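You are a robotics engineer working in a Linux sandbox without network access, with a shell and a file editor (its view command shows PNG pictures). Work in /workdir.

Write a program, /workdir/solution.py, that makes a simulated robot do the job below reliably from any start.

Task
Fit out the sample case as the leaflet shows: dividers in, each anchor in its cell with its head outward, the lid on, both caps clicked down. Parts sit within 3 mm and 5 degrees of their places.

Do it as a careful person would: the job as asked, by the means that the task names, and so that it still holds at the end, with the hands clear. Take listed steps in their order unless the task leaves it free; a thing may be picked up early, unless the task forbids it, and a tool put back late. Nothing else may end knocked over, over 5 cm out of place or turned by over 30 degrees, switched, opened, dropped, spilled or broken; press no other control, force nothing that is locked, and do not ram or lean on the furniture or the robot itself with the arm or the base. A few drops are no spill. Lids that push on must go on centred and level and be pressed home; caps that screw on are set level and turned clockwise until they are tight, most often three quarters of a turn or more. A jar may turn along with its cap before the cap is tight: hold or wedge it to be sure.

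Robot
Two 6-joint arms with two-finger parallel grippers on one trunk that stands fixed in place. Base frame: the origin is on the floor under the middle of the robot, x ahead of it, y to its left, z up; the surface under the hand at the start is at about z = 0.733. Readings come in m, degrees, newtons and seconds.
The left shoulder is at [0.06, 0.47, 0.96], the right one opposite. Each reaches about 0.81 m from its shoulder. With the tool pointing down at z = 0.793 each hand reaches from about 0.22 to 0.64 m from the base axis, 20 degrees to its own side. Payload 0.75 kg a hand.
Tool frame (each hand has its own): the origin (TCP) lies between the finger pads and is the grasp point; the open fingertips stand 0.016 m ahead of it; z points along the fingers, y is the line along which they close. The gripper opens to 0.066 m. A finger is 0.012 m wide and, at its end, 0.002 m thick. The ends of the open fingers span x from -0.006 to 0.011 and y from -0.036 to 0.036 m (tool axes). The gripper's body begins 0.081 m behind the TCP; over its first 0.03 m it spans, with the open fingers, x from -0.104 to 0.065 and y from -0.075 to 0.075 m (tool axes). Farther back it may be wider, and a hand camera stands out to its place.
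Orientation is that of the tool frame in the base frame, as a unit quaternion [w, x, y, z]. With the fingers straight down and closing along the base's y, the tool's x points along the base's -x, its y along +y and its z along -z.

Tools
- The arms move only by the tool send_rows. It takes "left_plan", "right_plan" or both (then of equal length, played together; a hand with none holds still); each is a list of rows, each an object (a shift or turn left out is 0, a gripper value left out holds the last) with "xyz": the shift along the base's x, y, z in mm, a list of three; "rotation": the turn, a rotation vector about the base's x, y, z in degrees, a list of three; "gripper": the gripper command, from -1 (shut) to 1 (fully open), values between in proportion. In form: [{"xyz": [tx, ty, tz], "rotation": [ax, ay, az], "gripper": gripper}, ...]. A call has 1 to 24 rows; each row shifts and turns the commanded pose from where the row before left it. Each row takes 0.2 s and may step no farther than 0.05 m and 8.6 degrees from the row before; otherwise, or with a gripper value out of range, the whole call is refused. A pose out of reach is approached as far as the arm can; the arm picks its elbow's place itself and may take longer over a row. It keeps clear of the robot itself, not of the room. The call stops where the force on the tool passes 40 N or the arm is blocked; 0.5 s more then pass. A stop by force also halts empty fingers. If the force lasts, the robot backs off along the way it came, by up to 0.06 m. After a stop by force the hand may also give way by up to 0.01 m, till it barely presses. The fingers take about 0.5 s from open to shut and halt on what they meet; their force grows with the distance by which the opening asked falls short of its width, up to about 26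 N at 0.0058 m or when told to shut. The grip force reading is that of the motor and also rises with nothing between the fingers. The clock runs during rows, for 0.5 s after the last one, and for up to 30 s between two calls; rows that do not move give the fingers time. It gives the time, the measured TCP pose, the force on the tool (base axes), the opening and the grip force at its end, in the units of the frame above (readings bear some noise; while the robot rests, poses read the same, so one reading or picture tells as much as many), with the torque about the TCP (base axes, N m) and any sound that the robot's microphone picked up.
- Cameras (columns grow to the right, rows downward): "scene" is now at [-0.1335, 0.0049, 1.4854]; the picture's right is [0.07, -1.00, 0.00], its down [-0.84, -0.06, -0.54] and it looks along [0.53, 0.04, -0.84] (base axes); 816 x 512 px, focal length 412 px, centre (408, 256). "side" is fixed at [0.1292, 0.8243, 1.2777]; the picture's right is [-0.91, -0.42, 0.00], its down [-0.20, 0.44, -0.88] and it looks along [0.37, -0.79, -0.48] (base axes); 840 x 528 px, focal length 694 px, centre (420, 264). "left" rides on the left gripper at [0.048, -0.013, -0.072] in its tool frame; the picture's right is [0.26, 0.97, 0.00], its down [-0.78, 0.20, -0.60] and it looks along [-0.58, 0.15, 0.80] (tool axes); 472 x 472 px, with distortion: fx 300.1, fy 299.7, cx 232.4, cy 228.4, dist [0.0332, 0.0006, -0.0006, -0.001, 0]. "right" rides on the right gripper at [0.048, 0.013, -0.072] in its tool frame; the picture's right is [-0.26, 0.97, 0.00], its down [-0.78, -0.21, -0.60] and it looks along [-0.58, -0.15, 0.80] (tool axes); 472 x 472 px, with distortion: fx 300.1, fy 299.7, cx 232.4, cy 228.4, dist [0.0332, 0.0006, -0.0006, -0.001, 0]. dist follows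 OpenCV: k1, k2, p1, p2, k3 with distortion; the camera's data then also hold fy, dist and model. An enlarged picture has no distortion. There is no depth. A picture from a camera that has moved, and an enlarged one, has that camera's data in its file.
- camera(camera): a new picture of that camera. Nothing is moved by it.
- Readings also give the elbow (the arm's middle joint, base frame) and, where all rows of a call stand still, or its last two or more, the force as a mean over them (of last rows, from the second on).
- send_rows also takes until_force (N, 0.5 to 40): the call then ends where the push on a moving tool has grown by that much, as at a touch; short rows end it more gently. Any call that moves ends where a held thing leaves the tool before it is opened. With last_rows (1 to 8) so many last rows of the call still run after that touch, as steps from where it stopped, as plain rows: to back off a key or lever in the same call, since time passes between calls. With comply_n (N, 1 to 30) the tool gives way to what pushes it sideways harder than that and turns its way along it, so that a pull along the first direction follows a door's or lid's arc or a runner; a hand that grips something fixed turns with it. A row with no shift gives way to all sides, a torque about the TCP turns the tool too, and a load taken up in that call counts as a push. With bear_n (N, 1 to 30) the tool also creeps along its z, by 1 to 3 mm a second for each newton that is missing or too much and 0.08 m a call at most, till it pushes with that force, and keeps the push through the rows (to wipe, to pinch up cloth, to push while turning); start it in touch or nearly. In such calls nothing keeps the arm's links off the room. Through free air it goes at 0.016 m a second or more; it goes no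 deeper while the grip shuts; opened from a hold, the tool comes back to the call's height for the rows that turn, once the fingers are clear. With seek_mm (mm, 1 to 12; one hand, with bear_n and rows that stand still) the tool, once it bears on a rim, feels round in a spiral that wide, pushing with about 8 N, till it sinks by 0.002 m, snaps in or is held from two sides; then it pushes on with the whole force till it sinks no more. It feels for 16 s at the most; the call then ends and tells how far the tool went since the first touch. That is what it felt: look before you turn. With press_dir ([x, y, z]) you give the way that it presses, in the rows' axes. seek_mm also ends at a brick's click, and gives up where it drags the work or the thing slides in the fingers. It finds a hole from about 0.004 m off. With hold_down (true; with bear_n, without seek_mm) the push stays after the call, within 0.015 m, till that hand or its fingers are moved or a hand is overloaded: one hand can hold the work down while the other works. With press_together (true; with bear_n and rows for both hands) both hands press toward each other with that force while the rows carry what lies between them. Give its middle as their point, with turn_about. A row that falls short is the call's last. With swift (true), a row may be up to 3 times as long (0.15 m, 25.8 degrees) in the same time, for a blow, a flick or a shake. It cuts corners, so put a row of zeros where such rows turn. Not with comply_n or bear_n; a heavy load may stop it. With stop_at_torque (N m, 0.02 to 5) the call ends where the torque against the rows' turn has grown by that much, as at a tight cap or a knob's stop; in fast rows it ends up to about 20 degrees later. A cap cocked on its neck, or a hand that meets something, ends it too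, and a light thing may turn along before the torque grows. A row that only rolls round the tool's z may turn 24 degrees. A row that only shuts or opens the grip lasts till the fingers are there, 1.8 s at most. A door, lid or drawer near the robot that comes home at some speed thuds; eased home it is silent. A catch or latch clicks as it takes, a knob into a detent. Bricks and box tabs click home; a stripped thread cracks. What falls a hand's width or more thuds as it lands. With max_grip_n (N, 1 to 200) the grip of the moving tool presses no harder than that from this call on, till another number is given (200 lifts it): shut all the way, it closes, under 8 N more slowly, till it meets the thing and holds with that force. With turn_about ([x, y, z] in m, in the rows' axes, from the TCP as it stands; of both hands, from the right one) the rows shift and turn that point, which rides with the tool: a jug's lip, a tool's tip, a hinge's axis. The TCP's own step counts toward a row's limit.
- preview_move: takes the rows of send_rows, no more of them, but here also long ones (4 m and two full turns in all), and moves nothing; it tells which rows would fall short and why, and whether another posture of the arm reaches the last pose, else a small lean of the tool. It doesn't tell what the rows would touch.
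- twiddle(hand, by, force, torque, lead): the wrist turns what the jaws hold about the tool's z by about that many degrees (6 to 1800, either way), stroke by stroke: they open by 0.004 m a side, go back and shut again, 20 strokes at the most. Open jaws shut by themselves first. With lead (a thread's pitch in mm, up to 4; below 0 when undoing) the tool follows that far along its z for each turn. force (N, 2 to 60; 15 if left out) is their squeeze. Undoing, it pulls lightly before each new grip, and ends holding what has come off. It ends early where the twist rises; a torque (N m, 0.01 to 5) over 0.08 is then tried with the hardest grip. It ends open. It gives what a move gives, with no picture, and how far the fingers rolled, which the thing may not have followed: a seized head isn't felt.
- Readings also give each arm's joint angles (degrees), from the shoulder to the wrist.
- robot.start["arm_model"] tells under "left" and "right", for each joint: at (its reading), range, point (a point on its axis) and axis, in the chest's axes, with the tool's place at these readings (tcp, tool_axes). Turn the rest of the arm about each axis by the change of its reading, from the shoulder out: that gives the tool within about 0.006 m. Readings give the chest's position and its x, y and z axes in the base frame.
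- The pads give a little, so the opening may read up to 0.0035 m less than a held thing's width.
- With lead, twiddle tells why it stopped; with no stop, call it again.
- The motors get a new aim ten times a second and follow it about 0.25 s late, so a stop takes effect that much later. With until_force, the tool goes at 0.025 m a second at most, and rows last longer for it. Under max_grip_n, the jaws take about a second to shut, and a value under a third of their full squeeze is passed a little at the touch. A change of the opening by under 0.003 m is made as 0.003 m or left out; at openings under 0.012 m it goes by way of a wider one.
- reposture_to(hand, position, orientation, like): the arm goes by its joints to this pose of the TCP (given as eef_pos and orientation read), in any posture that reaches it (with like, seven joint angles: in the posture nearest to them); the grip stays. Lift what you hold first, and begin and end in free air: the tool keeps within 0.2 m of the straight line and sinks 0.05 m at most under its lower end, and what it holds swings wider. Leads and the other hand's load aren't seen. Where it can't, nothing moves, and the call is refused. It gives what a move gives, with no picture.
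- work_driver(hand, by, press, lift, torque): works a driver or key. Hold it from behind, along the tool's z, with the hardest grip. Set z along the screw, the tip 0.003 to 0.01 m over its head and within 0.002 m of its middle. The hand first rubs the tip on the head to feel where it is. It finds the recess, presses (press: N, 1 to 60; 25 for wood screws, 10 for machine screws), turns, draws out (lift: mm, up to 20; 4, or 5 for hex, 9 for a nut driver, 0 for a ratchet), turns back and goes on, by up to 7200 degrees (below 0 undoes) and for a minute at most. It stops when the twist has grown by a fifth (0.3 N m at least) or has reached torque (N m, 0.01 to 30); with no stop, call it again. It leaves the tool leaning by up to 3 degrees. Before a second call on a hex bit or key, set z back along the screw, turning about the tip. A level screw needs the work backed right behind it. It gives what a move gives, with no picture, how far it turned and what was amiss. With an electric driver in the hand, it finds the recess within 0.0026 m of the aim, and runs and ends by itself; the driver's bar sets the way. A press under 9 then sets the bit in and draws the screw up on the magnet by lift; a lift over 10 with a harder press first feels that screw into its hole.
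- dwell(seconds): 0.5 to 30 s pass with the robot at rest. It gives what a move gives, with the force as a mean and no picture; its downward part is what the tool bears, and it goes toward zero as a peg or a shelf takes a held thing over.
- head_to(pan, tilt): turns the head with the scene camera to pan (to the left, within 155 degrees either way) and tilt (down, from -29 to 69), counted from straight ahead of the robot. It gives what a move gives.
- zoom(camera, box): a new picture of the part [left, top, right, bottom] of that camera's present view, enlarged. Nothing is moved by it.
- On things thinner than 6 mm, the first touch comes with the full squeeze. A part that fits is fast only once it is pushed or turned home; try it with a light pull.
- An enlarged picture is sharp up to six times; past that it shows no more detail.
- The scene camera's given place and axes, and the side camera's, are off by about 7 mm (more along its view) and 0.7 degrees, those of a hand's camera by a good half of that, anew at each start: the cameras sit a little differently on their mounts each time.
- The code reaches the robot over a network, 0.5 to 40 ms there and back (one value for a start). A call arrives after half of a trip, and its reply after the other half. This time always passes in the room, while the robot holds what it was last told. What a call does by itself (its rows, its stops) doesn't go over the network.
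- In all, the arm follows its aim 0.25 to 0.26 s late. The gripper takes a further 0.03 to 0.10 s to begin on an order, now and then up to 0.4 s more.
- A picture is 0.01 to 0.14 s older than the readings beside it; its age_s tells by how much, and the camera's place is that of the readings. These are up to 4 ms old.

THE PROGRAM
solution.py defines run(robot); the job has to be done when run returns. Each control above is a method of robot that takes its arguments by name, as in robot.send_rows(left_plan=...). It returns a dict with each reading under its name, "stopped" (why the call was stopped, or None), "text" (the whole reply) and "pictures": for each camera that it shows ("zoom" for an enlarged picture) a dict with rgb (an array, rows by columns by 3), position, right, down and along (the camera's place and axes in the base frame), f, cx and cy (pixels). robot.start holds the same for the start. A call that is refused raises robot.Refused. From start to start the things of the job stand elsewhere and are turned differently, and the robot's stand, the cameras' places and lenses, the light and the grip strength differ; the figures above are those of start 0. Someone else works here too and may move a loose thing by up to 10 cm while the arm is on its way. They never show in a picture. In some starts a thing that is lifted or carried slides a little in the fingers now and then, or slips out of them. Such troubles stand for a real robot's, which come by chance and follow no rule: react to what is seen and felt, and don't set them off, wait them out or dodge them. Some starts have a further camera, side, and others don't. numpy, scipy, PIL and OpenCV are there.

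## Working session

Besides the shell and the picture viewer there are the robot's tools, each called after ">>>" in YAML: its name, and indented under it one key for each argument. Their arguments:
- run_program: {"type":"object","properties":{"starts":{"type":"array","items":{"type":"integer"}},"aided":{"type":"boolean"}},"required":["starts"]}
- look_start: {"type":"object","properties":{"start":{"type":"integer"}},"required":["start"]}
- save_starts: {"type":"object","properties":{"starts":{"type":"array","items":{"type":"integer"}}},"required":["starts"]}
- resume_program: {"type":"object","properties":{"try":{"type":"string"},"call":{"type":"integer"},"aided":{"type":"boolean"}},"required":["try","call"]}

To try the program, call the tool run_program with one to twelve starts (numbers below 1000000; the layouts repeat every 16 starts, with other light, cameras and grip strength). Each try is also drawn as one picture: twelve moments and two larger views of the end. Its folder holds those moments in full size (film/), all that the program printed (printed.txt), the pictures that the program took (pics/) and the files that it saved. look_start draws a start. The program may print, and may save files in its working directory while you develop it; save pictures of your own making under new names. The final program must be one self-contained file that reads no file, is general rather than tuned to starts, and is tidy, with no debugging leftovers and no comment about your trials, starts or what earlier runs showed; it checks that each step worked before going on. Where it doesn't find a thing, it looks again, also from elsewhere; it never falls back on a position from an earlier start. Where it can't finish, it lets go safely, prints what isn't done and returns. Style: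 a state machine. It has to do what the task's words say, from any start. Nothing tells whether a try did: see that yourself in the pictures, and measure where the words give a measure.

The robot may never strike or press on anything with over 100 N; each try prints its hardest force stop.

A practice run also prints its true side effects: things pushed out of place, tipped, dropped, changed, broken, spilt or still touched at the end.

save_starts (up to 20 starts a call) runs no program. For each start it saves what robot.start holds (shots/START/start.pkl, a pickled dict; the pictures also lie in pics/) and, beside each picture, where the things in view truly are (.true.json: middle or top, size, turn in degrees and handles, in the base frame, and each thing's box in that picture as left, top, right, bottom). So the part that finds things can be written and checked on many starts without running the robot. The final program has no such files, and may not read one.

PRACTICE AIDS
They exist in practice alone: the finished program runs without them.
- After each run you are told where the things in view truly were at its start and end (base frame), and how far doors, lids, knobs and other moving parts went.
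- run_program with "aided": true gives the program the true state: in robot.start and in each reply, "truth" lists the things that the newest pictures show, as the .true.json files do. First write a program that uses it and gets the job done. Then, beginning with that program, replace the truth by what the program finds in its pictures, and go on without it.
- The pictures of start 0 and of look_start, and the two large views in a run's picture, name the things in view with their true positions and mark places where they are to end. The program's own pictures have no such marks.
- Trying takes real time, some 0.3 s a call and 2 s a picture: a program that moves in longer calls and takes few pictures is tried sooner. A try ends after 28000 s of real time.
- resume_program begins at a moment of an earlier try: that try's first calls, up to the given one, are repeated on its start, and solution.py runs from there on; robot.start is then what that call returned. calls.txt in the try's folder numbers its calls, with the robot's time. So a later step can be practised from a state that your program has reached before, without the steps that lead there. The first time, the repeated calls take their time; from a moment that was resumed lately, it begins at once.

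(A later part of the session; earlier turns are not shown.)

```bash
cd /workdir && wc -l src/*.py && cat src/88_work.py
```

```text
   145 src/10_head.py
   216 src/20_models.py
   299 src/30_vision.py
    99 src/40_overview.py
   130 src/50_chain.py
   276 src/60_arm.py
   245 src/70_parts.py
   293 src/80_bench.py
   245 src/85_plans.py
   205 src/88_work.py
   225 src/90_job.py
  2378 total
# ------------------------------------------------------------------------------------------- handling

FINGERTIPS = np.array([[5.4, -10, FINGERTIP], [5.4, 10, FINGERTIP]])
DROP_HEIGHT = 11.0  # the least height of an anchor over its seat at which upright fingers have room to open
ROLLING_RATIO = 1.7  # the way of a fingertip on an anchor's sleeve for each mm that the anchor rolls


class Worker:
    """Carries out plans, and looks before and after each step."""

    def __init__(self, bench, planner):
        self.bench, self.planner, self.arms = bench, planner, bench.arms

    def park(self, arm):
        if norm(difference(arm.park_pose(), arm.hand.pose)[:3]) > 70:
            arm.go(*self.planner.route(arm, arm.park_pose()), gap=None if arm.held else FULL_GAP, pace=32)

    def travel(self, arm, goal, gap=None, land=True):
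        """Takes a hand through free air to a pose, or only to above it, with the other arm out of the way."""
        for other in self.arms:
            if other is not arm:
                self.park(other)
        goal = arm.within_reach(goal)
        up, *across = self.planner.route(arm, goal)
        arm.go(up)
        arm.go(*across, *[goal] * land, gap=gap)

    def inspect(self):
        arm, pose = self.planner.viewpoint()
        self.travel(arm, pose, FULL_GAP)
        self.bench.inspect(closely=True)

    def line_up(self, arm, part, goal, points, tolerance):
        """Looks and moves by turns until points of the hand's frame are where goal() wants them."""
        for attempt in range(7):
            self.bench.look(arm, part)
            if arm.is_at(goal(), points(), np.array(tolerance) * (1 + attempt / 8)):
                return
            if arm.chain.strain(goal()) > 1.5:
                raise Setback(f"the {arm.side} arm can't take the pose for the {part.name}")
            arm.settle(goal(), points(), np.array(tolerance) * 0.8)
        raise Setback(f"the {arm.side} hand does not come to rest at the {part.name}")

    def close_in(self, plan, height, tolerance):
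        """Lines an empty hand up at a height over its grasp."""
        self.line_up(plan.arm, plan.part, lambda: raised(plan.part.hand_at(plan.grasp), height),
                     lambda: FINGERTIPS, tolerance)

    def approach(self, plan):
        self.travel(plan.arm, raised(plan.part.hand_at(plan.grasp), 32), plan.grasp.gap)
        self.close_in(plan, 24, (2.5, 12))

    def grip(self, plan):
        arm, part = plan.arm, plan.part
        self.approach(plan)
        arm.settle(part.hand_at(plan.grasp), FINGERTIPS, (1.0, 0.8))
        self.close_in(plan, 0, (1.3, 1.0))
        arm.set_gap(0)
        if not arm.feels(plan.grasp.width):
            raise Setback(f"the {arm.side} hand has not got hold of the {part.name}")

    def carry(self, plan, height):
        """Takes a part, unless the hand has it already, and brings it to a height over its target."""
        if not plan.arm.held:
            self.grip(plan)
            plan.arm.hold(plan)
            plan.arm.rise(25)
        plan.arm.plan = plan
        self.travel(plan.arm, self.aim(plan, height), land=False)
        if not plan.arm.feels(plan.grasp.width):
            raise Setback(f"the {plan.part.name} has slipped out of the {plan.arm.side} hand")
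        self.bench.look(plan.arm, plan.part)
        plan.arm.go(plan.arm.within_reach(self.aim(plan, height)), pace=16)

    def aim(self, plan, height):
        """The pose of the hand in which the part that it holds is at a height over its target."""
        target = self.bench.case.world() @ plan.target if plan.final else plan.target
        return raised(plan.part.hand_for(target, plan.arm.hand.pose, plan.final), height)

    def hover(self, plan, height, tolerance):
        arm, part = plan.arm, plan.part
        self.line_up(arm, part, lambda: self.aim(plan, height),
                     lambda: apply(inverse(arm.hand.pose) @ part.world(), part.ends()), tolerance)

    def miss(self, plan):
        """How far the ends of a held part are from their places in its seat."""
        ends = plan.part.ends()
        return apply(plan.part.world(), ends) - apply(self.bench.case.world() @ plan.target, ends)

    def sink(self, plan, *heights):
        """Lowers the held part gently, and looks how far its higher end is then over its seat."""
        plan.arm.go(*[self.aim(plan, height) for height in heights], pace=2.5, free=False)
        self.bench.look(plan.arm, plan.part)
        return self.miss(plan)[:, 2].max()

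    def thread(self, plan):
        """Lowers the held part into its grooves or onto its pins. Where it catches, it is lifted and tried again."""
        arm, entry = plan.arm, plan.part.entry
        for _ in range(8):
            self.hover(plan, entry + 4, (1.3, 2.5))
            if self.sink(plan, entry + 2, entry - 5) < entry - 0.9 and self.sink(plan, entry - 11) < entry - 4:
                if self.sink(plan, -1) > 1.5:
                    arm.press(5)
                    self.bench.look(arm, plan.part)
                if self.miss(plan)[:, 2].max() < 6:
                    return
            arm.go(raised(arm.hand.pose, 7), pace=4, free=False)
        raise Setback(f"the {plan.part.name} does not go in")

    def let_go(self, plan, gap):
        """Opens the hand, takes the part to lie at its target, and rises."""
        arm, part = plan.arm, plan.part
        arm.set_gap(gap)
        arm.plan, part.pose, part.parent = None, plan.target, self.bench.case if plan.final else None
        arm.rise(30)

    def set_aside(self, plan):
        self.carry(plan, 16)
        self.hover(plan, 12, (6, 10))
        plan.arm.go(self.aim(plan, -1), pace=5, free=False)
        self.let_go(plan, plan.grasp.gap)
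        self.bench.look(plan.arm, plan.part)

    def seat(self, plan):
        arm, part = plan.arm, plan.part
        self.carry(plan, part.entry + 12)
        if isinstance(part, Anchor):
            self.hover(plan, part.entry + 6, (2, 12))
            self.hover(plan, DROP_HEIGHT * (1 + abs(plan.grasp.pose[2, 0])), (0.9, 1.2))
        else:
            self.thread(plan)
        self.let_go(plan, arm.gap + part.slack)
        self.bench.look(arm, part)

    def roll_to_centre(self, plan):
        """Rolls an anchor with the fingertips onto the flat on which it lies nearest to the middle of its cell."""
        arm, anchor = plan.arm, plan.part
        self.approach(plan)
        way = self.bench.case.world()[:3, 1] * anchor.way_back()

        def poised():
            touching = shift(*-way * (ROLLING_RATIO - 1) / 2) @ anchor.hand_at(plan.grasp)
            return arm.chain.forward(arm.dip(arm.chain.solve(touching), -6))[0]

        self.line_up(arm, anchor, poised, lambda: FINGERTIPS, (1.2, 1.5))
        arm.stroke(10, way * ROLLING_RATIO)
        arm.rise(20)
        self.bench.look(arm, anchor)

    def click_down(self, plan):
        """Presses on a cap with the shut fingertips, harder each time, until it clicks."""
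        arm, cap, clicks = plan.arm, plan.part, plan.arm.link.clicks
        self.approach(plan)
        self.close_in(plan, 6, (1.2, 2))
        arm.go(raised(cap.hand_at(plan.grasp), -2), pace=2.5, free=False)
        for force in (12, 16, 20, 24, 29):
            if arm.link.clicks == clicks:
                arm.press(force)
        arm.rise(30)
        self.bench.look(arm, cap)

    def slide_case(self, plan):
        arm, case = plan.arm, plan.part
        self.grip(plan)
        hold, lag = inverse(case.world()) @ arm.hand.pose, np.zeros(6)
        for pose in plan.target[1:] + plan.target[-1:]:
            aim, before = moved(pose, lag), arm.hand.pose
            arm.go(aim @ hold, pace=6, free=False)
            case.pose = flat(arm.hand.pose @ inverse(before) @ case.pose)
            self.bench.follow(case, self.bench.close_up(case.corners(35)))
            lag = difference(aim, case.pose)
            if np.abs(lag / spread(25, 25, 1, 1, 1, 8)).max() > 1:
                break
        arm.go(arm.hand.pose, free=False)
        arm.set_gap(plan.grasp.gap)
        arm.rise(45)
        self.bench.look(arm, case)

    def withdraw(self, arm):
        """Frees a hand after a setback and lifts it. It keeps what it holds, unless that is in its seat already."""
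        plan = arm.plan
        if plan and not arm.feels(plan.grasp.width):
            plan.part.place(plan.part.world())
            plan.part.found, arm.plan = False, None
        elif plan and plan.final and np.all(np.abs(self.miss(plan)) < [4, 4, 6]):
            self.let_go(plan, arm.gap + plan.part.slack)
        if not arm.held and arm.pinches():
            arm.set_gap(arm.gap + 5)
        if arm.hand.pose[2, 3] < 90:
            arm.rise(35)
            arm.drive.gain = FIRST_GAIN

    def put_down(self, arm):
        """Lays what a hand still holds on a free spot of the table, or else on what is right under it."""
        part = arm.held
        plan = next(self.planner.plans(part, self.planner.free_places(part, []), False), None)
        if plan:
            with contextlib.suppress(Setback):
                self.travel(arm, self.aim(plan, 16))
        with contextlib.suppress(Setback):
            for height in np.linspace(part.corners()[:, 2].min(), 0, 8):
                arm.settle(raised(arm.hand.pose, height - part.corners()[:, 2].min()), FINGERTIPS, (4, 2))
        self.let_go(arm.plan._replace(target=part.world(), final=False), arm.gap + 10)
```

```bash
cd /workdir && cat src/70_parts.py
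```

```text
# ---------------------------------------------------------------------------------------------- parts

HALF_TURN = turn(z=np.pi)
QUARTER_TURNS = [turn(z=k * np.pi / 2) for k in range(4)]
SLIDES = [spread(x=-5), spread(x=5)]
CELL_LEANS = (0, -9, 9, -17, 17, -24, 24, -32)  # degrees by which a hand may lean along a cell
ANY_COLOUR = range(WOOD, PAPER)

Grasp = collections.namedtuple("Grasp", "pose width gap cost")
Grasp.__doc__ = "The hand's pose in a part's frame, the part's width there, the opening to come with, and a handicap."


def pinch(point, yaw, lean=0, depth=3.0):
    """The hand's pose with its fingertips a little past a point, leaning about the line along which it closes.

    The angles are in degrees.
    """
    return shift(*point) @ downward(yaw * DEG, lean * DEG) @ shift(z=depth) @ inverse(PINCH)


def perches_on(heights, half_length):
    """The steps that lift each end of a part by one of the heights."""
    return [spread(z=(a + b) / 2, ry=(a - b) / (2 * half_length) / DEG) for a in heights for b in heights]


class Part(Body):
    """A thing on the table. Its pose counts only while it is found, and so is the thing that it lies in.

    pattern, height and turns tell how to search an overview for it, and lies how it may rest on a spot found so.
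    seats are the poses in the case in which it is where it belongs; entry is the height over a seat at which it
    begins to go in, and slack how far the fingers open to leave it there.
    play is how far a look may correct its pose, strays are the ways in which it may have shifted unseen, and
    perches those in which it may have stuck over its seat.
    """

    pattern, height, turns, lies = None, 0, 36, [np.eye(4)]
    seats, symmetries, entry, slack = [], [np.eye(4)], 0, 14
    play, strays, perches = spread(0.5, 0.5, rz=0.5), SLIDES, []

    def __init__(self, name, shape):
        super().__init__(name, shape)
        self.found = False
        self.bounds = Shape([(UNKNOWN, box(*zip(shape.low, shape.high)))]).wireframe(15)

    def known(self):
        return all(frame.found for frame in self.lineage() if isinstance(frame, Part))

    def middle(self):
        return apply(self.world(), (self.shape.low + self.shape.high) / 2)

    def corners(self, margin=0.0):
        return apply(self.world(), box(*zip(self.shape.low - margin, self.shape.high + margin)))

    def ends(self):
        """The points of the part that must be right when it goes into its seat."""
        return np.array([[self.shape.low[0], 0, 0], [self.shape.high[0], 0, 0]])

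    def miss(self, seat):
        """How far the ends of a part that lies in the case are from their places in a seat."""
        return min((apply(self.pose, self.ends()) - apply(seat @ symmetry, self.ends())
                    for symmetry in self.symmetries), key=norm)

    def in_case(self):
        return isinstance(self.parent, Case) and self.found

    def sits_in(self, seat):
        return self.in_case() and np.abs(self.miss(seat)).max() < 2.6

    def seated(self):
        return any(self.sits_in(seat) for seat in self.seats)

    def stance(self):
        """The frame in which its grasps are given."""
        return self.world()

    def grasps(self, final):
        """The ways to take it: for putting it into its seat if final, else for setting it down elsewhere."""
        return []

    def hand_at(self, grasp):
        return self.stance() @ grasp.pose

    def hand_for(self, target, hand, final):
        """Where a hand that holds the part has to go so that the part comes to a target."""
        return target @ inverse(self.world()) @ hand


class Leaflet(Part):
    pattern = [(ANY_COLOUR, [patch(222, 40)])]
    lies = [turn(z=k * np.pi / 2) @ shift(x=-40) for k in (-1, 1)]


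class Case(Part):
    pattern, height, lies = [((FELT,), [patch(CASE_X - 14, CASE_Y - 14)])], 21, QUARTER_TURNS

    def grasps(self, final):
        spots = [((x, k * (CASE_Y - WALL / 2)), 0) for x in (-80, -50, -20, 20, 50, 80) for k in (-1, 1)]
        spots += [((k * (CASE_X - WALL / 2), y), 90) for y in (-66, -38, 38, 66) for k in (-1, 1)]
        return [Grasp(pinch((*point, RIM - depth), yaw + flip, lean), WALL, gap, abs(lean) / 100 + cost)
                for point, yaw in spots for flip in (0, 180) for lean in (0, -12, 12, -25, 25, -38)
                for depth, gap, cost in ((15, 26, 0), (5, 18, 1.5))]

    @staticmethod
    def viewpoints():
        """The poses of an open hand in which its camera looks into all the cells."""
        return [Grasp(side @ shift(55 - 5.5 * lean, 0, 290) @ downward(0, lean * DEG), 0, FULL_GAP, abs(lean) / 100)
                for side in (np.eye(4), HALF_TURN) for lean in (0, 10, -10, -20)]

    @staticmethod
    def distances(points):
        """How far points of the case's frame lie outside its outline, seen from above."""
        sizes = np.abs(points[..., :2])
        return np.minimum(*[np.linalg.norm(np.maximum(sizes - half, 0), axis=-1)
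                            for half in ([CASE_X, CASE_Y], [PIN_X + 9, 12])])


class Rack(Part):
    pattern = [((RED,), [patch(CROSS_HALF, 9, y=-52)]), ((WHITE,), [patch(LONG_HALF, 48, y=13)])]
    height, lies = 22, QUARTER_TURNS


class Divider(Part):
    symmetries, entry = [np.eye(4), HALF_TURN], RIM - FLOOR
    play = spread(0.5, 0.1, rx=0.3, rz=0.05)

    def __init__(self, rack, slot):
        self.cross = slot == 0
        if self.cross:
            super().__init__("cross divider", divider_shape(RED, CROSS_HALF, GROOVES, True))
            self.seats = [shift(z=FLOOR) @ turn(z=np.pi / 2)]
        else:
            super().__init__(f"long divider {slot}", divider_shape(WHITE, LONG_HALF, (0.0,), False))
            self.seats = [shift(y=y, z=FLOOR) for y in GROOVES]
        self.pose, self.parent, self.found = shift(y=RACK_PITCH * (slot - 2), z=RACK_FLOOR), rack, True
        self.perches = perches_on((0, 8, 16, 24, 30), self.shape.high[0])

    def grasps(self, final):
        return [Grasp(pinch((x, 0, DIVIDER_HEIGHT - 11), yaw, lean), 3, 17, abs(lean) / 60 + abs(x) / 100)
                for x in ((0, -36, 36) if self.cross else (-20, 20, -40, 40))
                for yaw in (0, 180) for lean in (0, -10, 10, -20, 20, -30)]


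class Anchor(Part):
    height, turns = 10, 24
    entry, slack = RIM - FLOOR, 3.2
    perches = [spread(y=y, z=z, ry=k * z) for y in (-4, 4) for z, k in ((0, 0), (10, -1), (10, 1))]

    # The rolls, in degrees, in which it is sought. It is set aside with the first and seated with the last:
    # a hook that lies flat would roll away at the least jolt, so it gets its heavy side turned down.
    ROLLS = {"eye": (0, -60, 60, 0), "hook": (-55, 0, -180, -125, -90)}

    FLAT = 15 * DEG  # the roll from one flat of the washer's rim, on which it can rest, to the next

    def __init__(self, metal, head):
        super().__init__(f"{METAL_NAME[metal]} {head} anchor", anchor_shape(metal, head))
        self.metal, self.pattern = metal, [((metal,), [patch(46, 4.5)])]
        self.round, self.rolls_freely, rolls = head not in self.ROLLS, head != "hook", self.ROLLS.get(head, [0])
        self.play = spread(0.5, 0.5, rx=0 if self.round else 1, rz=0.5)
        self.strays = SLIDES + [spread(y=y, rx=0 if self.round else -5 * y) for y in (-5, 5)]
        self.waist = min(0, WASHER_AT[head] - 21)  # where it is best taken
        self.shank = WASHER_AT[head] - 16 - self.waist  # how much nearer to the head it can be taken
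        self.lies = [side @ lying_anchor(head, roll)
                     for roll in dict.fromkeys(rolls) for side in (np.eye(4), HALF_TURN)]
        outward = turn(z=np.pi * (CELL_X[metal] < 0))
        self.seats = [shift(CELL_X[metal], CELL_Y[head], FLOOR) @ outward @ lying_anchor(head, rolls[-1])]

    def sits_in(self, seat):
        return self.in_case() and np.all(np.abs(self.miss(seat)) < [9, 13, 5])

    def off_centre(self):
        """How far it lies from the middle of its cell, along the cell and across it."""
        return self.miss(self.seats[0]).mean(axis=0)[:2]

    def way_back(self):
        """How far it has to roll across its cell, by whole flats, to lie nearest to the middle."""
        pitch = self.FLAT * self.lies[0][2, 3]
        return -pitch * np.fix(self.off_centre()[1] / pitch * 1.25 + 0.2 * np.sign(self.off_centre()[1]))

    def stance(self):
        return self.world() @ turn(x=-roll_of(self.world()))

    def grasps(self, final):
        """The hand may be tilted about the anchor's axis: to get at it, or to roll it on the way."""
        wanted = roll_of((self.seats if final else self.lies)[0])
        to_roll = 0 if self.round else wrap(wanted - roll_of(self.world())) / DEG
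        if not final:
            ways = (0, -20, self.shank), range(-54, 37, 6), range(-45, 46, 5)
        elif self.round:
            ways = [0], CELL_LEANS, (0, -15, 15, -28, 28)
        else:
            ways = [0], CELL_LEANS, [np.clip(-to_roll, -37, 37)] if abs(to_roll) < 41 else []
        return [Grasp(turn(x=tilt * DEG) @ pinch((self.waist + x, 0, 0), yaw, lean, 3.5 - abs(tilt) / 30),
                      2 * SLEEVE_RADIUS, 30 - abs(tilt) / 4,
                      abs(lean) / 100 + max(abs(tilt), abs(tilt + to_roll)) / 30 + abs(x) / 60)
                for yaw, x, lean, tilt in itertools.product((0, 180), *ways)]

    def touches(self):
        """The ways to put the fingertips on top of it."""
        return [Grasp(pinch((self.waist, 0, SLEEVE_RADIUS + 5 * np.sin(abs(lean) * DEG)), yaw, lean, 0),
                      0, 3.5, abs(lean) / 40) for yaw in (0, 180) for lean in CELL_LEANS]

    def hand_for(self, target, hand, final):
        """The anchor is rolled on from its target as far as it takes to spare the hand a needless or a great tilt."""
        grasp = inverse(self.world()) @ hand
        tilt = wrap(roll_of(target) - np.arctan2(-grasp[1, 2], -grasp[2, 2]))
        limit = 0 if final or self.round else 30 * DEG
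        return target @ turn(x=np.clip(tilt, -limit, limit) - tilt) @ grasp


class Lid(Part):
    pattern = [((RED,), [patch(LID_X, 2, y=k * (LID_Y - 4)) for k in (-1, 1)]
                + [patch(2, LID_Y, x=k * (LID_X - 4)) for k in (-1, 1)])]
    height, turns = 3, 90
    pane = Shape([(UNKNOWN, box((0.5 - LID_X, LID_X - 0.5), (0.5 - LID_Y, LID_Y - 0.5), (0.5, LID_PANE - 0.1)))])
    seats, symmetries, entry, slack = [shift(z=RIM)], [np.eye(4), HALF_TURN], PIN_TOP - RIM, 18
    perches = perches_on((0, PIN_TOP - RIM), PIN_X)

    def grasps(self, final):
        ways = [(90, 2 * HANDLE_X, 32, 0), (0, 2 * HANDLE_Y, FULL_GAP, 1)]
        return [Grasp(pinch((0, 0, HANDLE_TOP - 9), yaw + flip, lean), width, gap, cost + abs(lean) / 60)
                for yaw, width, gap, cost in ways for flip in (0, 180) for lean in range(-48, 37, 6)]


class Cap(Part):
    pattern, height, turns = [((BLACK,), [lathe([(0, 8)], 2)])], 10, 1
    seats = [shift(x=k * PIN_X, z=RIM + LID_PANE) for k in (-1, 1)]
    symmetries, entry = [turn(z=yaw * DEG) for yaw in range(0, 360, 30)], PIN_TOP - RIM - LID_PANE
    play, perches = spread(0.5, 0.5), [spread(z=z) for z in (0, 5, 10)]

    def ends(self):
        return np.array([[0, 0, 0], [0, 0, 10]])

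    def sits_in(self, seat):
        return self.in_case() and np.all(np.abs(self.miss(seat)) < [3.5, 3.5, 9])

    def grasps(self, final):
        return [Grasp(pinch((0, 0, 10), yaw, lean), 2 * CAP_RADIUS, 36, abs(lean) / 50)
                for yaw in range(0, 360, 15) for lean in ((0, -12, 12, -24) if final else range(-55, 41, 5))]

    def touches(self):
        """The ways to put the fingertips on top of it."""
        return [Grasp(pinch((0, 0, CAP_HEIGHT), yaw, lean, depth=0), 0, 0, abs(lean) / 15)
                for yaw in range(0, 360, 15) for lean in (0, -10, 10, -20, 20)]
```

```bash
cd /workdir && cat src/90_job.py
```

```text
# ------------------------------------------------------------------------------------------------ job

TRIES = 8  # for each step with each part
TOLERANCE = 3.0  # how far a part may end from its place
CENTRED = 2.0  # how far an anchor may lie from the middle of its cell without being rolled back

# Poses for the left hand, mirrored for the right one: x, y, z, the camera's side and the lean in degrees.
CALIBRATION_VIEWS = [(480, 380, 150, 90, 20), (380, 200, 140, 180, 10), (400, 120, 140, -120, 10)]
SEARCH_VIEWS = [(330, 400, 150, 0, 0), (330, 240, 150, 0, 0), (330, 70, 150, 0, 0), (480, 150, 170, 100, 20),
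                (520, 380, 190, 180, 15), (450, 330, 190, -90, 10)]


def hand_poses(arm, views):
    return [shift(x, arm.sign * y, z) @ downward(arm.sign * yaw * DEG, lean * DEG) for x, y, z, yaw, lean in views]


class Stuck(Exception):
    """A step has been tried too often."""


class Job:
    """The state machine. Each state is a method that does its step and gives the next state, or None at the end."""

    def __init__(self, robot):
        self.link = Link(robot)
        self.arms = [Arm(self.link, side) for side in ("left", "right")]
        self.bench = Bench(self.link, self.arms)
        self.planner = Planner(self.bench)
        self.worker = Worker(self.bench, self.planner)
        self.part, self.tries, self.clicked = self.bench.case, collections.Counter(), set()

    def run(self):
        state = self.get_ready
        while state:
            try:
                state = state()
            except Setback as setback:
                print(f"Setback: {setback}.")
                state = self.recover
            except Stuck as stuck:
                print(f"Giving up: {stuck}.")
                state = self.give_up

    def attempt(self, step, limit=TRIES):
        self.tries[step, self.part] += 1
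        if self.tries[step, self.part] > limit:
            raise Stuck(f"could not {step} the {self.part.name}")

    @contextlib.contextmanager
    def listening(self):
        """Notes whether the cap at hand clicks home meanwhile, and stays there."""
        clicks = self.link.clicks
        try:
            yield
        finally:
            if isinstance(self.part, Cap) and self.link.clicks > clicks:
                self.clicked.add(self.part)

    def undone(self):
        return [part for part in self.bench.kit
                if not (part in self.clicked if isinstance(part, Cap) else part.seated())]

    def to_do(self):
        """What can still be done, in order. Once a cap has clicked, the lid stays on; a cap that balks comes last."""
        return sorted((part for part in self.undone() if isinstance(part, Cap) or not self.clicked),
                      key=lambda part: self.tries["click down", part] // 2)

    def strays(self, limit):
        """The anchors that have rolled farther than that from their places, and are worth another try."""
        return [anchor for anchor in self.bench.anchors if anchor.rolls_freely and anchor.seated()
                and abs(anchor.off_centre()[1]) > limit and self.tries["centre", anchor] < TRIES]

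    def get_ready(self):
        for arm in self.arms:
            arm.go(arm.park_pose(), gap=FULL_GAP)
        return self.survey

    def survey(self):
        for arm in self.arms:
            self.worker.park(arm)
        self.bench.survey()
        if not all(arm.calibrated for arm in self.arms):
            return self.calibrate
        unseen = [part for part in (self.bench.case, *self.bench.kit) if not part.known() and not isinstance(part, Cap)]
        if unseen and not (self.bench.case.found and self.tries["find", unseen[0]]):
            self.part = unseen[0]
            return self.search
        return self.place_case

    def calibrate(self):
        """Shows each hand's camera the table from a few poses, which tells how the arm truly moves."""
        for arm in (arm for arm in self.arms if not arm.calibrated):
            views = []
            for pose in hand_poses(arm, CALIBRATION_VIEWS[::-1]):
                self.worker.travel(arm, pose, 30)
                views.append(arm.view())
            arm.find_camera(views)
            for pose in hand_poses(arm, CALIBRATION_VIEWS + SEARCH_VIEWS[3:]):
                self.worker.travel(arm, pose)
                with contextlib.suppress(Setback):
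                    self.bench.look(arm)
                arm.calibrated = len(arm.calibration.sightings) >= len(CALIBRATION_VIEWS)
                if arm.calibrated:
                    break
            else:
                raise Setback(f"the {arm.side} camera does not see what it should")
        return self.survey

    def search(self):
        """Looks for a part with the hands' cameras, into the corners that the head's camera can't see."""
        self.attempt("find", 4)
        if self.part.parent is self.bench.case and self.bench.case.found:
            self.worker.inspect()
        for arm in self.planner.free_arms():
            for pose in hand_poses(arm, SEARCH_VIEWS):
                if not self.part.known():
                    self.worker.travel(arm, pose, FULL_GAP)
                    self.bench.search(arm)
        return self.place_case if self.part.known() else self.survey

    def place_case(self):
        """Slides the case to where both arms reach all of it, after clearing its way."""
        if self.tries["slide", self.bench.case] >= TRIES or all(anchor.seated() for anchor in self.bench.anchors):
            return self.choose
        way, in_the_way = self.planner.case_way()
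        if len(way) == 1:
            return self.choose
        self.part = in_the_way[0] if in_the_way else self.bench.case
        if in_the_way:
            self.attempt("set aside")
            self.worker.set_aside(self.planner.aside_plan(self.part, way))
            return self.place_case if len(in_the_way) > 1 else self.survey
        self.attempt("slide")
        self.worker.slide_case(self.planner.case_plan(way))
        return self.survey

    def choose(self):
        """Picks the next step of the leaflet."""
        if not self.to_do():
            return self.finish
        self.part, lid = self.to_do()[0], self.bench.lid
        covers = [part for part in (*self.bench.caps, lid) if part.in_case() and part is not self.part]
        if covers and not isinstance(self.part, Cap) and self.bench.case.found:
            self.part = covers[0]
            return self.take_off
        if not self.part.known():
            return self.search
        if isinstance(self.part, Anchor) and not self.bench.label_seen:
            raise Setback("the case's label is not in sight")
        if self.part is lid and not lid.in_case() and len(self.planner.free_arms()) == 2:
            return self.check_anchors
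        return self.click if self.part.seated() else self.fit_part

    def take_off(self):
        self.attempt("take off", 4)
        self.worker.set_aside(self.planner.aside_plan(self.part, [self.bench.case.pose]))
        return self.choose

    def fit_part(self):
        """Puts a part into its seat, or else to a spot from which that can be done."""
        plan = self.planner.seat_plan(self.part)
        if plan and (plan.arm.plan or plan).final:
            self.attempt("seat")
            with self.listening():
                self.worker.seat(plan)
        else:
            self.attempt("set aside")
            self.worker.set_aside(self.planner.aside_plan(self.part, [self.bench.case.pose]))
        return self.check_lid if self.part is self.bench.lid and self.part.seated() else self.choose

    def check_anchors(self):
        """Looks at everything that the lid will cover, and rolls stray anchors to the middles of their cells."""
        self.worker.inspect()
        if self.undone()[0] is not self.bench.lid:
            return self.survey
        strays = self.strays(CENTRED)
        for self.part in strays:
            self.attempt("centre")
            self.worker.roll_to_centre(self.planner.touch_plan(self.part))
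        return self.choose if strays else self.fit_part

    def check_lid(self):
        """Takes the lid off again if putting it on has set an anchor rolling."""
        self.worker.inspect()
        worth_it = self.strays(TOLERANCE) and self.part.known() and self.tries["take off", self.part] < 2
        return self.take_off if worth_it else self.choose

    def click(self):
        self.attempt("click down", 4)
        with self.listening():
            self.worker.click_down(self.planner.touch_plan(self.part))
        if self.part not in self.clicked:
            self.worker.inspect()
        return self.choose

    def finish(self):
        self.worker.inspect()
        for arm in self.arms:
            self.worker.park(arm)
        return self.report

    def recover(self):
        self.attempt("get past the setbacks with", 2 * TRIES)
        for arm in self.arms:
            self.worker.withdraw(arm)
        return self.survey

    def give_up(self):
        for arm in self.arms:
            with contextlib.suppress(Setback):
                self.worker.withdraw(arm)
                if arm.held:
                    self.worker.put_down(arm)
                self.worker.park(arm)
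        return self.report

    def report(self):
        faults = [part.name for part in self.undone()]
        faults += [f"{anchor.name} (off its place)" for anchor in self.bench.anchors
                   if anchor.seated() and norm(anchor.off_centre()) > TOLERANCE]
        print(f"Not done: {', '.join(faults)}." if faults else "The case is fitted out and closed.")


def run(robot):
    Job(robot).run()
```

```bash
cd /workdir && cat src/60_arm.py && cat tmp/x1.py tmp/xs.py
```

```text
# ----------------------------------------------------------------------------------------------- arms

PINCH = shift(5.4, 0, FINGERTIP)  # the point between the fingertips, in the tool's frame
MAX_CORRECTION = spread(2.5, 2.5, 2.5, 0.8, 0.8, 0.8)  # how far a hand may be from where its calibration puts it
FIRST_GAIN = 0.9  # the share of a miss that is made up for while the commanded pose is known only roughly


class Setback(Exception):
    """A step has not worked out."""


class Link:
    """The robot's controls, its latest readings, and how many caps it has heard click home and not pop off."""

    def __init__(self, robot):
        self.robot, self.readings, self.clicks = robot, robot.start, 0

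    def act(self, control, **arguments):
        try:
            self.readings = getattr(self.robot, control)(**arguments)
        except self.robot.Refused as refusal:
            raise Setback(f"{control} was refused: {refusal}") from refusal
        heard = str(self.readings.get("heard"))
        self.clicks += heard.count("snap") + heard.count("click") - heard.count("pop")
        return self.readings

    def picture(self, camera, part=None):
        """A picture without distortion of a camera's whole view, or of a part of it."""
        height, width = self.robot.start["pictures"][camera]["rgb"].shape[:2]
        return self.robot.zoom(camera=camera, box=part or [0, 0, width, height])["pictures"]["zoom"]


class Drive:
    """Takes an arm's joints to given angles in spite of their sag and friction."""

    FRICTION = np.array([0.23, 0.71, 0.41, 0.07, 0.06, 0.30]) * DEG
    STIFFNESS = np.array([43, 265, 227, 10, 37, 10]) * 1000  # N mm per radian

    def __init__(self, link, side):
        self.link, self.side, self.chain = link, side, Chain(link.robot.start, side)
        self.command, self.gain = self.command_for(self.joints()), FIRST_GAIN

    def reading(self, name):
        return np.array(self.link.readings[f"{self.side}_{name}"])

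    def pose(self):
        return pose_of(self.reading("eef_pos") * 1000,
                       Rotation.from_quat(np.roll(self.reading("orientation"), -1)).as_matrix())

    def joints(self):
        return self.chain.refine(self.pose(), self.reading("joint angles")[JOINTS] * DEG)

    def command_for(self, joints, heading=0.0):
        """The pose to ask for so that the joints, coming along with the given signs, stop at these angles."""
        pose, rates = self.chain.forward(joints)
        hand = WRIST_BEHIND * np.cross(rates[3:].T, pose[:3, 2])[:, 2] / 300
        wrist = rates[2] / 300 - hand
        sag = [0, 0.833 * wrist[1] - 0.342 * wrist[2] + 0.103 * hand[1] - 0.175,
               0.601 * wrist[2] + 0.442 * hand[2] + 0.06, 0.74 * hand[3], 0, 0]
        return self.chain.forward(joints + np.array(sag) * DEG + heading * self.FRICTION)[0]

    def rows_to(self, command):
        step, self.command = difference(command, self.command), command
        count = int(max(norm(step[:3]) / 48, norm(step[3:]) / (8.4 * DEG))) + 1
        return [{"xyz": (step[:3] / count).tolist(), "rotation": (step[3:] / count / DEG).tolist()}
                for _ in range(count)]

    def rows_along(self, path):
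        reached, heading, rows = self.joints(), np.zeros(6), []
        for joints in path:
            moving = np.abs(joints - reached) > 0.03 * DEG
            heading, reached = np.where(moving, np.sign(joints - reached), heading), np.where(moving, joints, reached)
            rows += self.rows_to(self.command_for(joints, heading))
        return rows

    def send(self, rows, **options):
        """Plays the rows. Where they end early, the commanded pose is known only roughly afterwards."""
        for first in range(0, len(rows), 24):
            reply = self.link.act("send_rows", **{f"{self.side}_plan": rows[first:first + 24]}, **options)
            reason = reply["stopped"] or ("out of reach" if "out of reach" in reply["text"] else None)
            if reason:
                self.command, self.gain = self.pose(), FIRST_GAIN
                raise Setback(f"the {self.side} arm stopped: {reason}")

    def trim(self, wanted):
        """Learns from the miss at the end of a move through free air."""
        miss = difference(self.pose(), self.chain.forward(wanted)[0])
        limit = spread(16, 16, 16, 3, 3, 3) * self.gain ** 2
        self.command = moved(self.command, np.clip(miss * self.gain, -limit, limit))
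        self.gain = max(0.25, self.gain * 0.7)


class Arm:
    """An arm with its hand and camera, steered in the table's frame."""

    def __init__(self, link, side):
        self.link, self.side, self.sign = link, side, 1 if side == "left" else -1
        self.drive = Drive(link, side)
        self.calibration, self.correction = Calibration(self.drive.chain), np.zeros(6)
        self.hand, self.forearm = Body("hand", palm_shape()), Body("forearm", forearm_shape())
        self.fingers = [Body("finger", finger_shape(k, UNKNOWN, 1.0), parent=self.hand) for k in (-1, 1)]
        self.bodies = [self.hand, self.forearm] + self.fingers
        picture = link.picture(side)
        self.camera = Camera(side, picture, inverse(self.drive.pose()) @ given_pose(picture), self.hand)
        self.plan, self.grip, self.calibrated = None, Frame(PINCH, self.hand), False
        self.update()

    @property
    def chain(self):
        return self.calibration.chain

    @property
    def gap(self):
        return float(self.drive.reading("finger_gap")) * 1000

    @property
    def held(self):
        return self.plan.part if self.plan else None

    def feels(self, width):
        """Whether the shut fingers have stopped on something that wide."""
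        return max(0.8, width - 4.5) < self.gap < width + 2

    def pinches(self):
        return self.gap > 0.8 and self.drive.reading("finger_force") > 5

    def update(self):
        self.hand.pose = moved(self.chain.forward(self.drive.joints())[0], self.correction)
        for k, finger in zip((-1, 1), self.fingers):
            finger.pose = shift(y=k * self.gap / 2)
        wrist = wrist_of(self.hand.pose)
        back = unit(self.drive.reading("elbow") * 1000 - USUAL_TABLE_HEIGHT * UP - wrist)
        self.forearm.pose = shift(*wrist) @ turn(z=bearing(back)) @ turn(y=-np.arcsin(back[2]))

    def seen_at(self, covariance):
        """Takes over the hand's pose as just fitted, as far as the joints' readings allow.

        With a covariance, in the hand's axes, the pose is trusted enough to learn from it.
        """
        joints, axes = self.drive.joints(), block_diag(self.hand.pose[:3, :3], self.hand.pose[:3, :3])
        if covariance is not None:
            self.calibration.learn(joints, self.hand.pose, axes @ covariance @ axes.T)
        miss, grip = difference(self.hand.pose, self.chain.forward(joints)[0]), self.grip.world()
        self.correction = miss / max(1, np.abs(miss / MAX_CORRECTION).max())
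        self.update()
        self.grip.place(grip, self.hand)

    def view(self, points=None):
        """The whole view of the hand's camera, or a close-up of some points."""
        part = None if points is None else self.camera.box_around(points)
        return View(self.camera, self.link.picture(self.side, part))

    def within_reach(self, pose):
        """The pose, drawn toward the shoulder if the arm would have to stretch out for it."""
        inward = unit((self.chain.shoulder - wrist_of(pose)) * [1, 1, 0])
        return shift(*inward * max(0, self.chain.stretch(pose) - 594)) @ pose

    def path(self, goals, pace, start=None):
        """Joint angles, one set for each row, on straight lines through the goals, slowing down at each."""
        path = [self.drive.joints() if start is None else self.chain.solve(start)]
        for goal in (moved(goal, -self.correction) for goal in goals):
            first, last = path[-1], self.chain.solve(goal)
            origin = self.chain.forward(first)[0]
            way = difference(goal, origin)
            count = int(max(norm(way[:3]) / pace, max(norm(way[3:]), abs(last - first)[5]) / (5.5 * DEG))) + 2
            for share in (1 - np.cos(np.pi * np.arange(1, count) / count)) / 2:
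                joints = first + (last - first) * share
                pose = pose_of(origin[:3, 3] + way[:3] * share, self.chain.forward(joints)[0][:3, :3])
                path.append(self.chain.solve(pose) if self.chain.stretch(pose) < 595 else joints)
            path.append(last)
        return path[1:]

    def level_stops(self, start, end, depth=2):
        """Waypoints between two poses, with which a leaning hand does not tip its load as it turns."""
        axes = self.chain.forward((self.chain.solve(start) + self.chain.solve(end)) / 2)[0][:3, :3]
        tip = np.cross(axes @ unit(start[2, :3] + end[2, :3]), UP)
        middle = self.within_reach(pose_of((start + end)[:3, 3] / 2, rotation(unit(tip) * np.arcsin(norm(tip))) @ axes))
        if not depth or norm(tip) < 0.1 or self.chain.strain(middle) > 1.5:
            return []
        return [*self.level_stops(start, middle, depth - 1), middle, *self.level_stops(middle, end, depth - 1)]

    def go(self, *goals, gap=None, pace=28, free=True):
        """Moves the hand through the goals, by about pace mm a row. free tells that it will touch nothing."""
        path = self.path(goals, pace)
        rows = self.drive.rows_along(path) + [{}, {}]
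        if gap is not None:
            rows[0]["gripper"] = 2 * gap / FULL_GAP - 1
        self.play(rows)
        if free:
            self.drive.trim(path[-1])

    def is_at(self, goal, points, tolerance):
        """Whether points of the hand's frame are within the tolerance (level, upright) of their places at the goal."""
        miss = apply(self.hand.pose, points) - apply(goal, points)
        return np.linalg.norm(miss[:, :2], axis=1).max() < tolerance[0] and np.abs(miss[:, 2]).max() < tolerance[1]

    def settle(self, goal, points, tolerance):
        """Goes to a goal nearby, with a few more tries if the readings show a miss."""
        for _ in range(4):
            self.go(goal, pace=6)
            if self.is_at(goal, points, tolerance):
                return
        if not self.is_at(goal, [PINCH[:3, 3]], np.add(tolerance, 5)):
            raise Setback(f"the {self.side} hand is held back")

    def press(self, force):
        """Presses straight down with the fingertips, by about force N, and eases off."""
        joints = self.drive.joints()
        pose, rates = self.drive.chain.forward(joints)
        give = rates.T @ np.r_[-UP, np.cross(pose[:3, :3] @ PINCH[:3, 3], -UP)] / Drive.STIFFNESS
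        forces = np.linspace(0, force, int(force / 2.5) + 2)
        for stroke, heading in ((forces, np.sign(give)), (forces[::-2], 0.0), ([0], 0.0)):
            self.play([row for step in stroke
                       for row in self.drive.rows_to(self.drive.command_for(joints + give * step, heading))] + [{}])

    def dip(self, joints, depth):
        """The joint angles after the shoulder alone has lowered the hand by that much."""
        return joints - np.eye(6)[1] * depth / self.chain.forward(joints)[1][2, 1]

    def stroke(self, depth, way):
        """Dips the fingertips, sweeps them along a short level way, and lifts them again.

        The shoulder alone dips and the wrist alone sweeps, so the other joints' friction does not spoil the way.
        """
        start = self.drive.joints()
        pose, rates = self.chain.forward(start)
        sweep = np.r_[0, 0, 0, np.linalg.solve(rates[3:, 3:], np.cross(pose[:3, 2], way) / (WRIST_BEHIND + FINGERTIP))]
        down = self.dip(start, depth)
        path = [*np.linspace(start, down, 6), down, *np.linspace(down, down + sweep, 7), *[down + sweep] * 2,
                *np.linspace(down + sweep, start + sweep, 5)]
        self.play(self.drive.rows_along(path) + [{}, {}])

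    def hold(self, plan):
        """From now on the plan's part moves with the hand, by way of the grip, in which it may slide."""
        self.plan, self.grip.pose = plan, PINCH
        plan.part.place(plan.part.world(), self.grip)

    def rise(self, height):
        goal = self.within_reach(raised(self.hand.pose, height))
        self.go(goal, pace=8, free=False)
        shortfall = goal[2, 3] - self.hand.pose[2, 3]
        if shortfall > (height - 3 if self.held else height / 2):
            raise Setback(f"the {self.side} hand does not come free")
        if abs(shortfall) > 4:
            self.drive.gain = FIRST_GAIN

    def set_gap(self, gap):
        self.play([{"gripper": min(2 * gap / FULL_GAP - 1, 1)}, {}])

    def play(self, rows, **options):
        try:
            self.drive.send(rows, **options)
        finally:
            self.update()

    def park_pose(self):
        """Out of the way, with the camera looking across the table between the open fingers."""
        return shift(290, self.sign * 520, 300) @ downward(self.sign * 108 * DEG)

    def find_camera(self, views):
        """Measures where the camera sits on the hand, from how it sees the fingers before different backgrounds."""
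        fingers = [Body("finger", finger_shape(k, BLACK), shift(y=k * self.gap / 2), self.hand) for k in (-1, 1)]
        given, results = self.camera.pose, []
        for offset in sorted(itertools.product((0, -11, 11, -22, 22), (0, -11, 11, -22, 22), (0, -14, 14)), key=norm):
            self.camera.pose = given @ shift(*offset)
            Fit(views, fingers, fingers, {self.camera: spread(8, 8, 8)}, 12)
            fit = Fit(views, fingers, fingers, {self.camera: spread(3, 3, 3, 0.17, 0.17, 0.17)}, 4)
            results.append((fit.share(), self.camera.pose))
            if fit.share() > 0.65:
                break
        share, self.camera.pose = max(results, key=first)
        if share < 0.25:
            self.camera.pose = given
            raise Setback(f"the {self.side} camera does not see the fingers")


def main(rb):
    begin(rb); B.inspect(closely=True); rng=np.random.default_rng(0)
    for k in (2,8,0):
        a=J.part=B.anchors[k]; plan=P.touch_plan(a); arm=plan.arm; W.approach(plan); W.close_in(plan,6,(1.2,1.5))
        y0=a.off_centre()[1]-troll(a); across=B.case.world()[:3,1]; centre=shift(*-across*a.off_centre()[1])@a.hand_at(plan.grasp)
        say('X',a.name,arm.side,'y at roll 0',y0.round(1))
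        for gap in (0,3.5,8.5):
          arm.set_gap(gap)
          for n in (1,16):
            out=[]
            for trial in range(8):
                y=y0+troll(a); want=rng.uniform(-1,1); way=across*(want-y)
                if abs(want-y)<1: way=across*(-np.sign(y)*1.5)
                touching=shift(*(across*y-way*.35))@raised(centre,np.sqrt(49-gap**2/4)-7)
                arm.settle(arm.chain.forward(arm.dip(arm.chain.solve(touching),-6))[0],FINGERTIPS,(1,1.2))
                start=arm.drive.joints(); pose,rates=arm.chain.forward(start)
                sweep=np.r_[0,0,0,np.linalg.solve(rates[3:,3:],np.cross(pose[:3,2],way*1.7+unit(way))/216)]; down=arm.dip(start,9.5)
                arm.play(arm.drive.rows_along([*np.linspace(start,down,5),down,*np.linspace(down,down+sweep,6)])+[{}])
                y1=y0+troll(a); q=arm.drive.joints()
                arm.play(arm.drive.rows_along([arm.dip(q,2),arm.dip(q,2),*np.linspace(arm.dip(q,2),arm.dip(q,-7),n+1)[1:]])+[{}]*3)
                y2=y0+troll(a); out.append('%.1f>%.1f>%.1f'%(y,y1,y2))
            say('X gap',gap,'rows',n,'  '.join(out))
        arm.rise(30)
def sample(a,n,dt,tag):
    out=[]
    for i in range(n):
        B.link.picture('scene',B.camera.box_around(a.corners(20))); t=RB.truth[a.name]
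        L=inverse(tpose(RB.truth['wooden sample case']))@tpose(t); dev=wrap(yaw_of(L)-np.pi*(a.metal==GOLD))
        out.append('%.0f/%.1f'%(true_of(a)[1],np.arctan2(np.sin(dev)*abs(a.lies[0][2,0]),np.cos(dev))/DEG))
        if len(out)>5 and len(set(out[-6:]))==1: out=out[:-5]; break
        _time.sleep(dt)
    say('X',tag,' '.join(out))
def tip(arm,a): return (inverse(B.case.world())@arm.hand.pose@PINCH)[:3,3]-a.seats[0][:3,3]
real_wb=Anchor.way_back
Anchor.way_back=lambda a: real_wb(a) or a.FLAT*a.lies[0][2,3]*np.random.choice([-1,1])
def troll(a):
    B.link.picture('scene',B.camera.box_around(a.corners(20))); t=RB.truth[a.name]
    L=inverse(tpose(RB.truth['wooden sample case']))@tpose(t); dev=wrap(yaw_of(L)-np.pi*(a.metal==GOLD))
    return np.arctan2(np.sin(dev)*abs(a.lies[0][2,0]),np.cos(dev))*a.lies[0][2,3]*(1 if a.metal==GOLD else -1)
```

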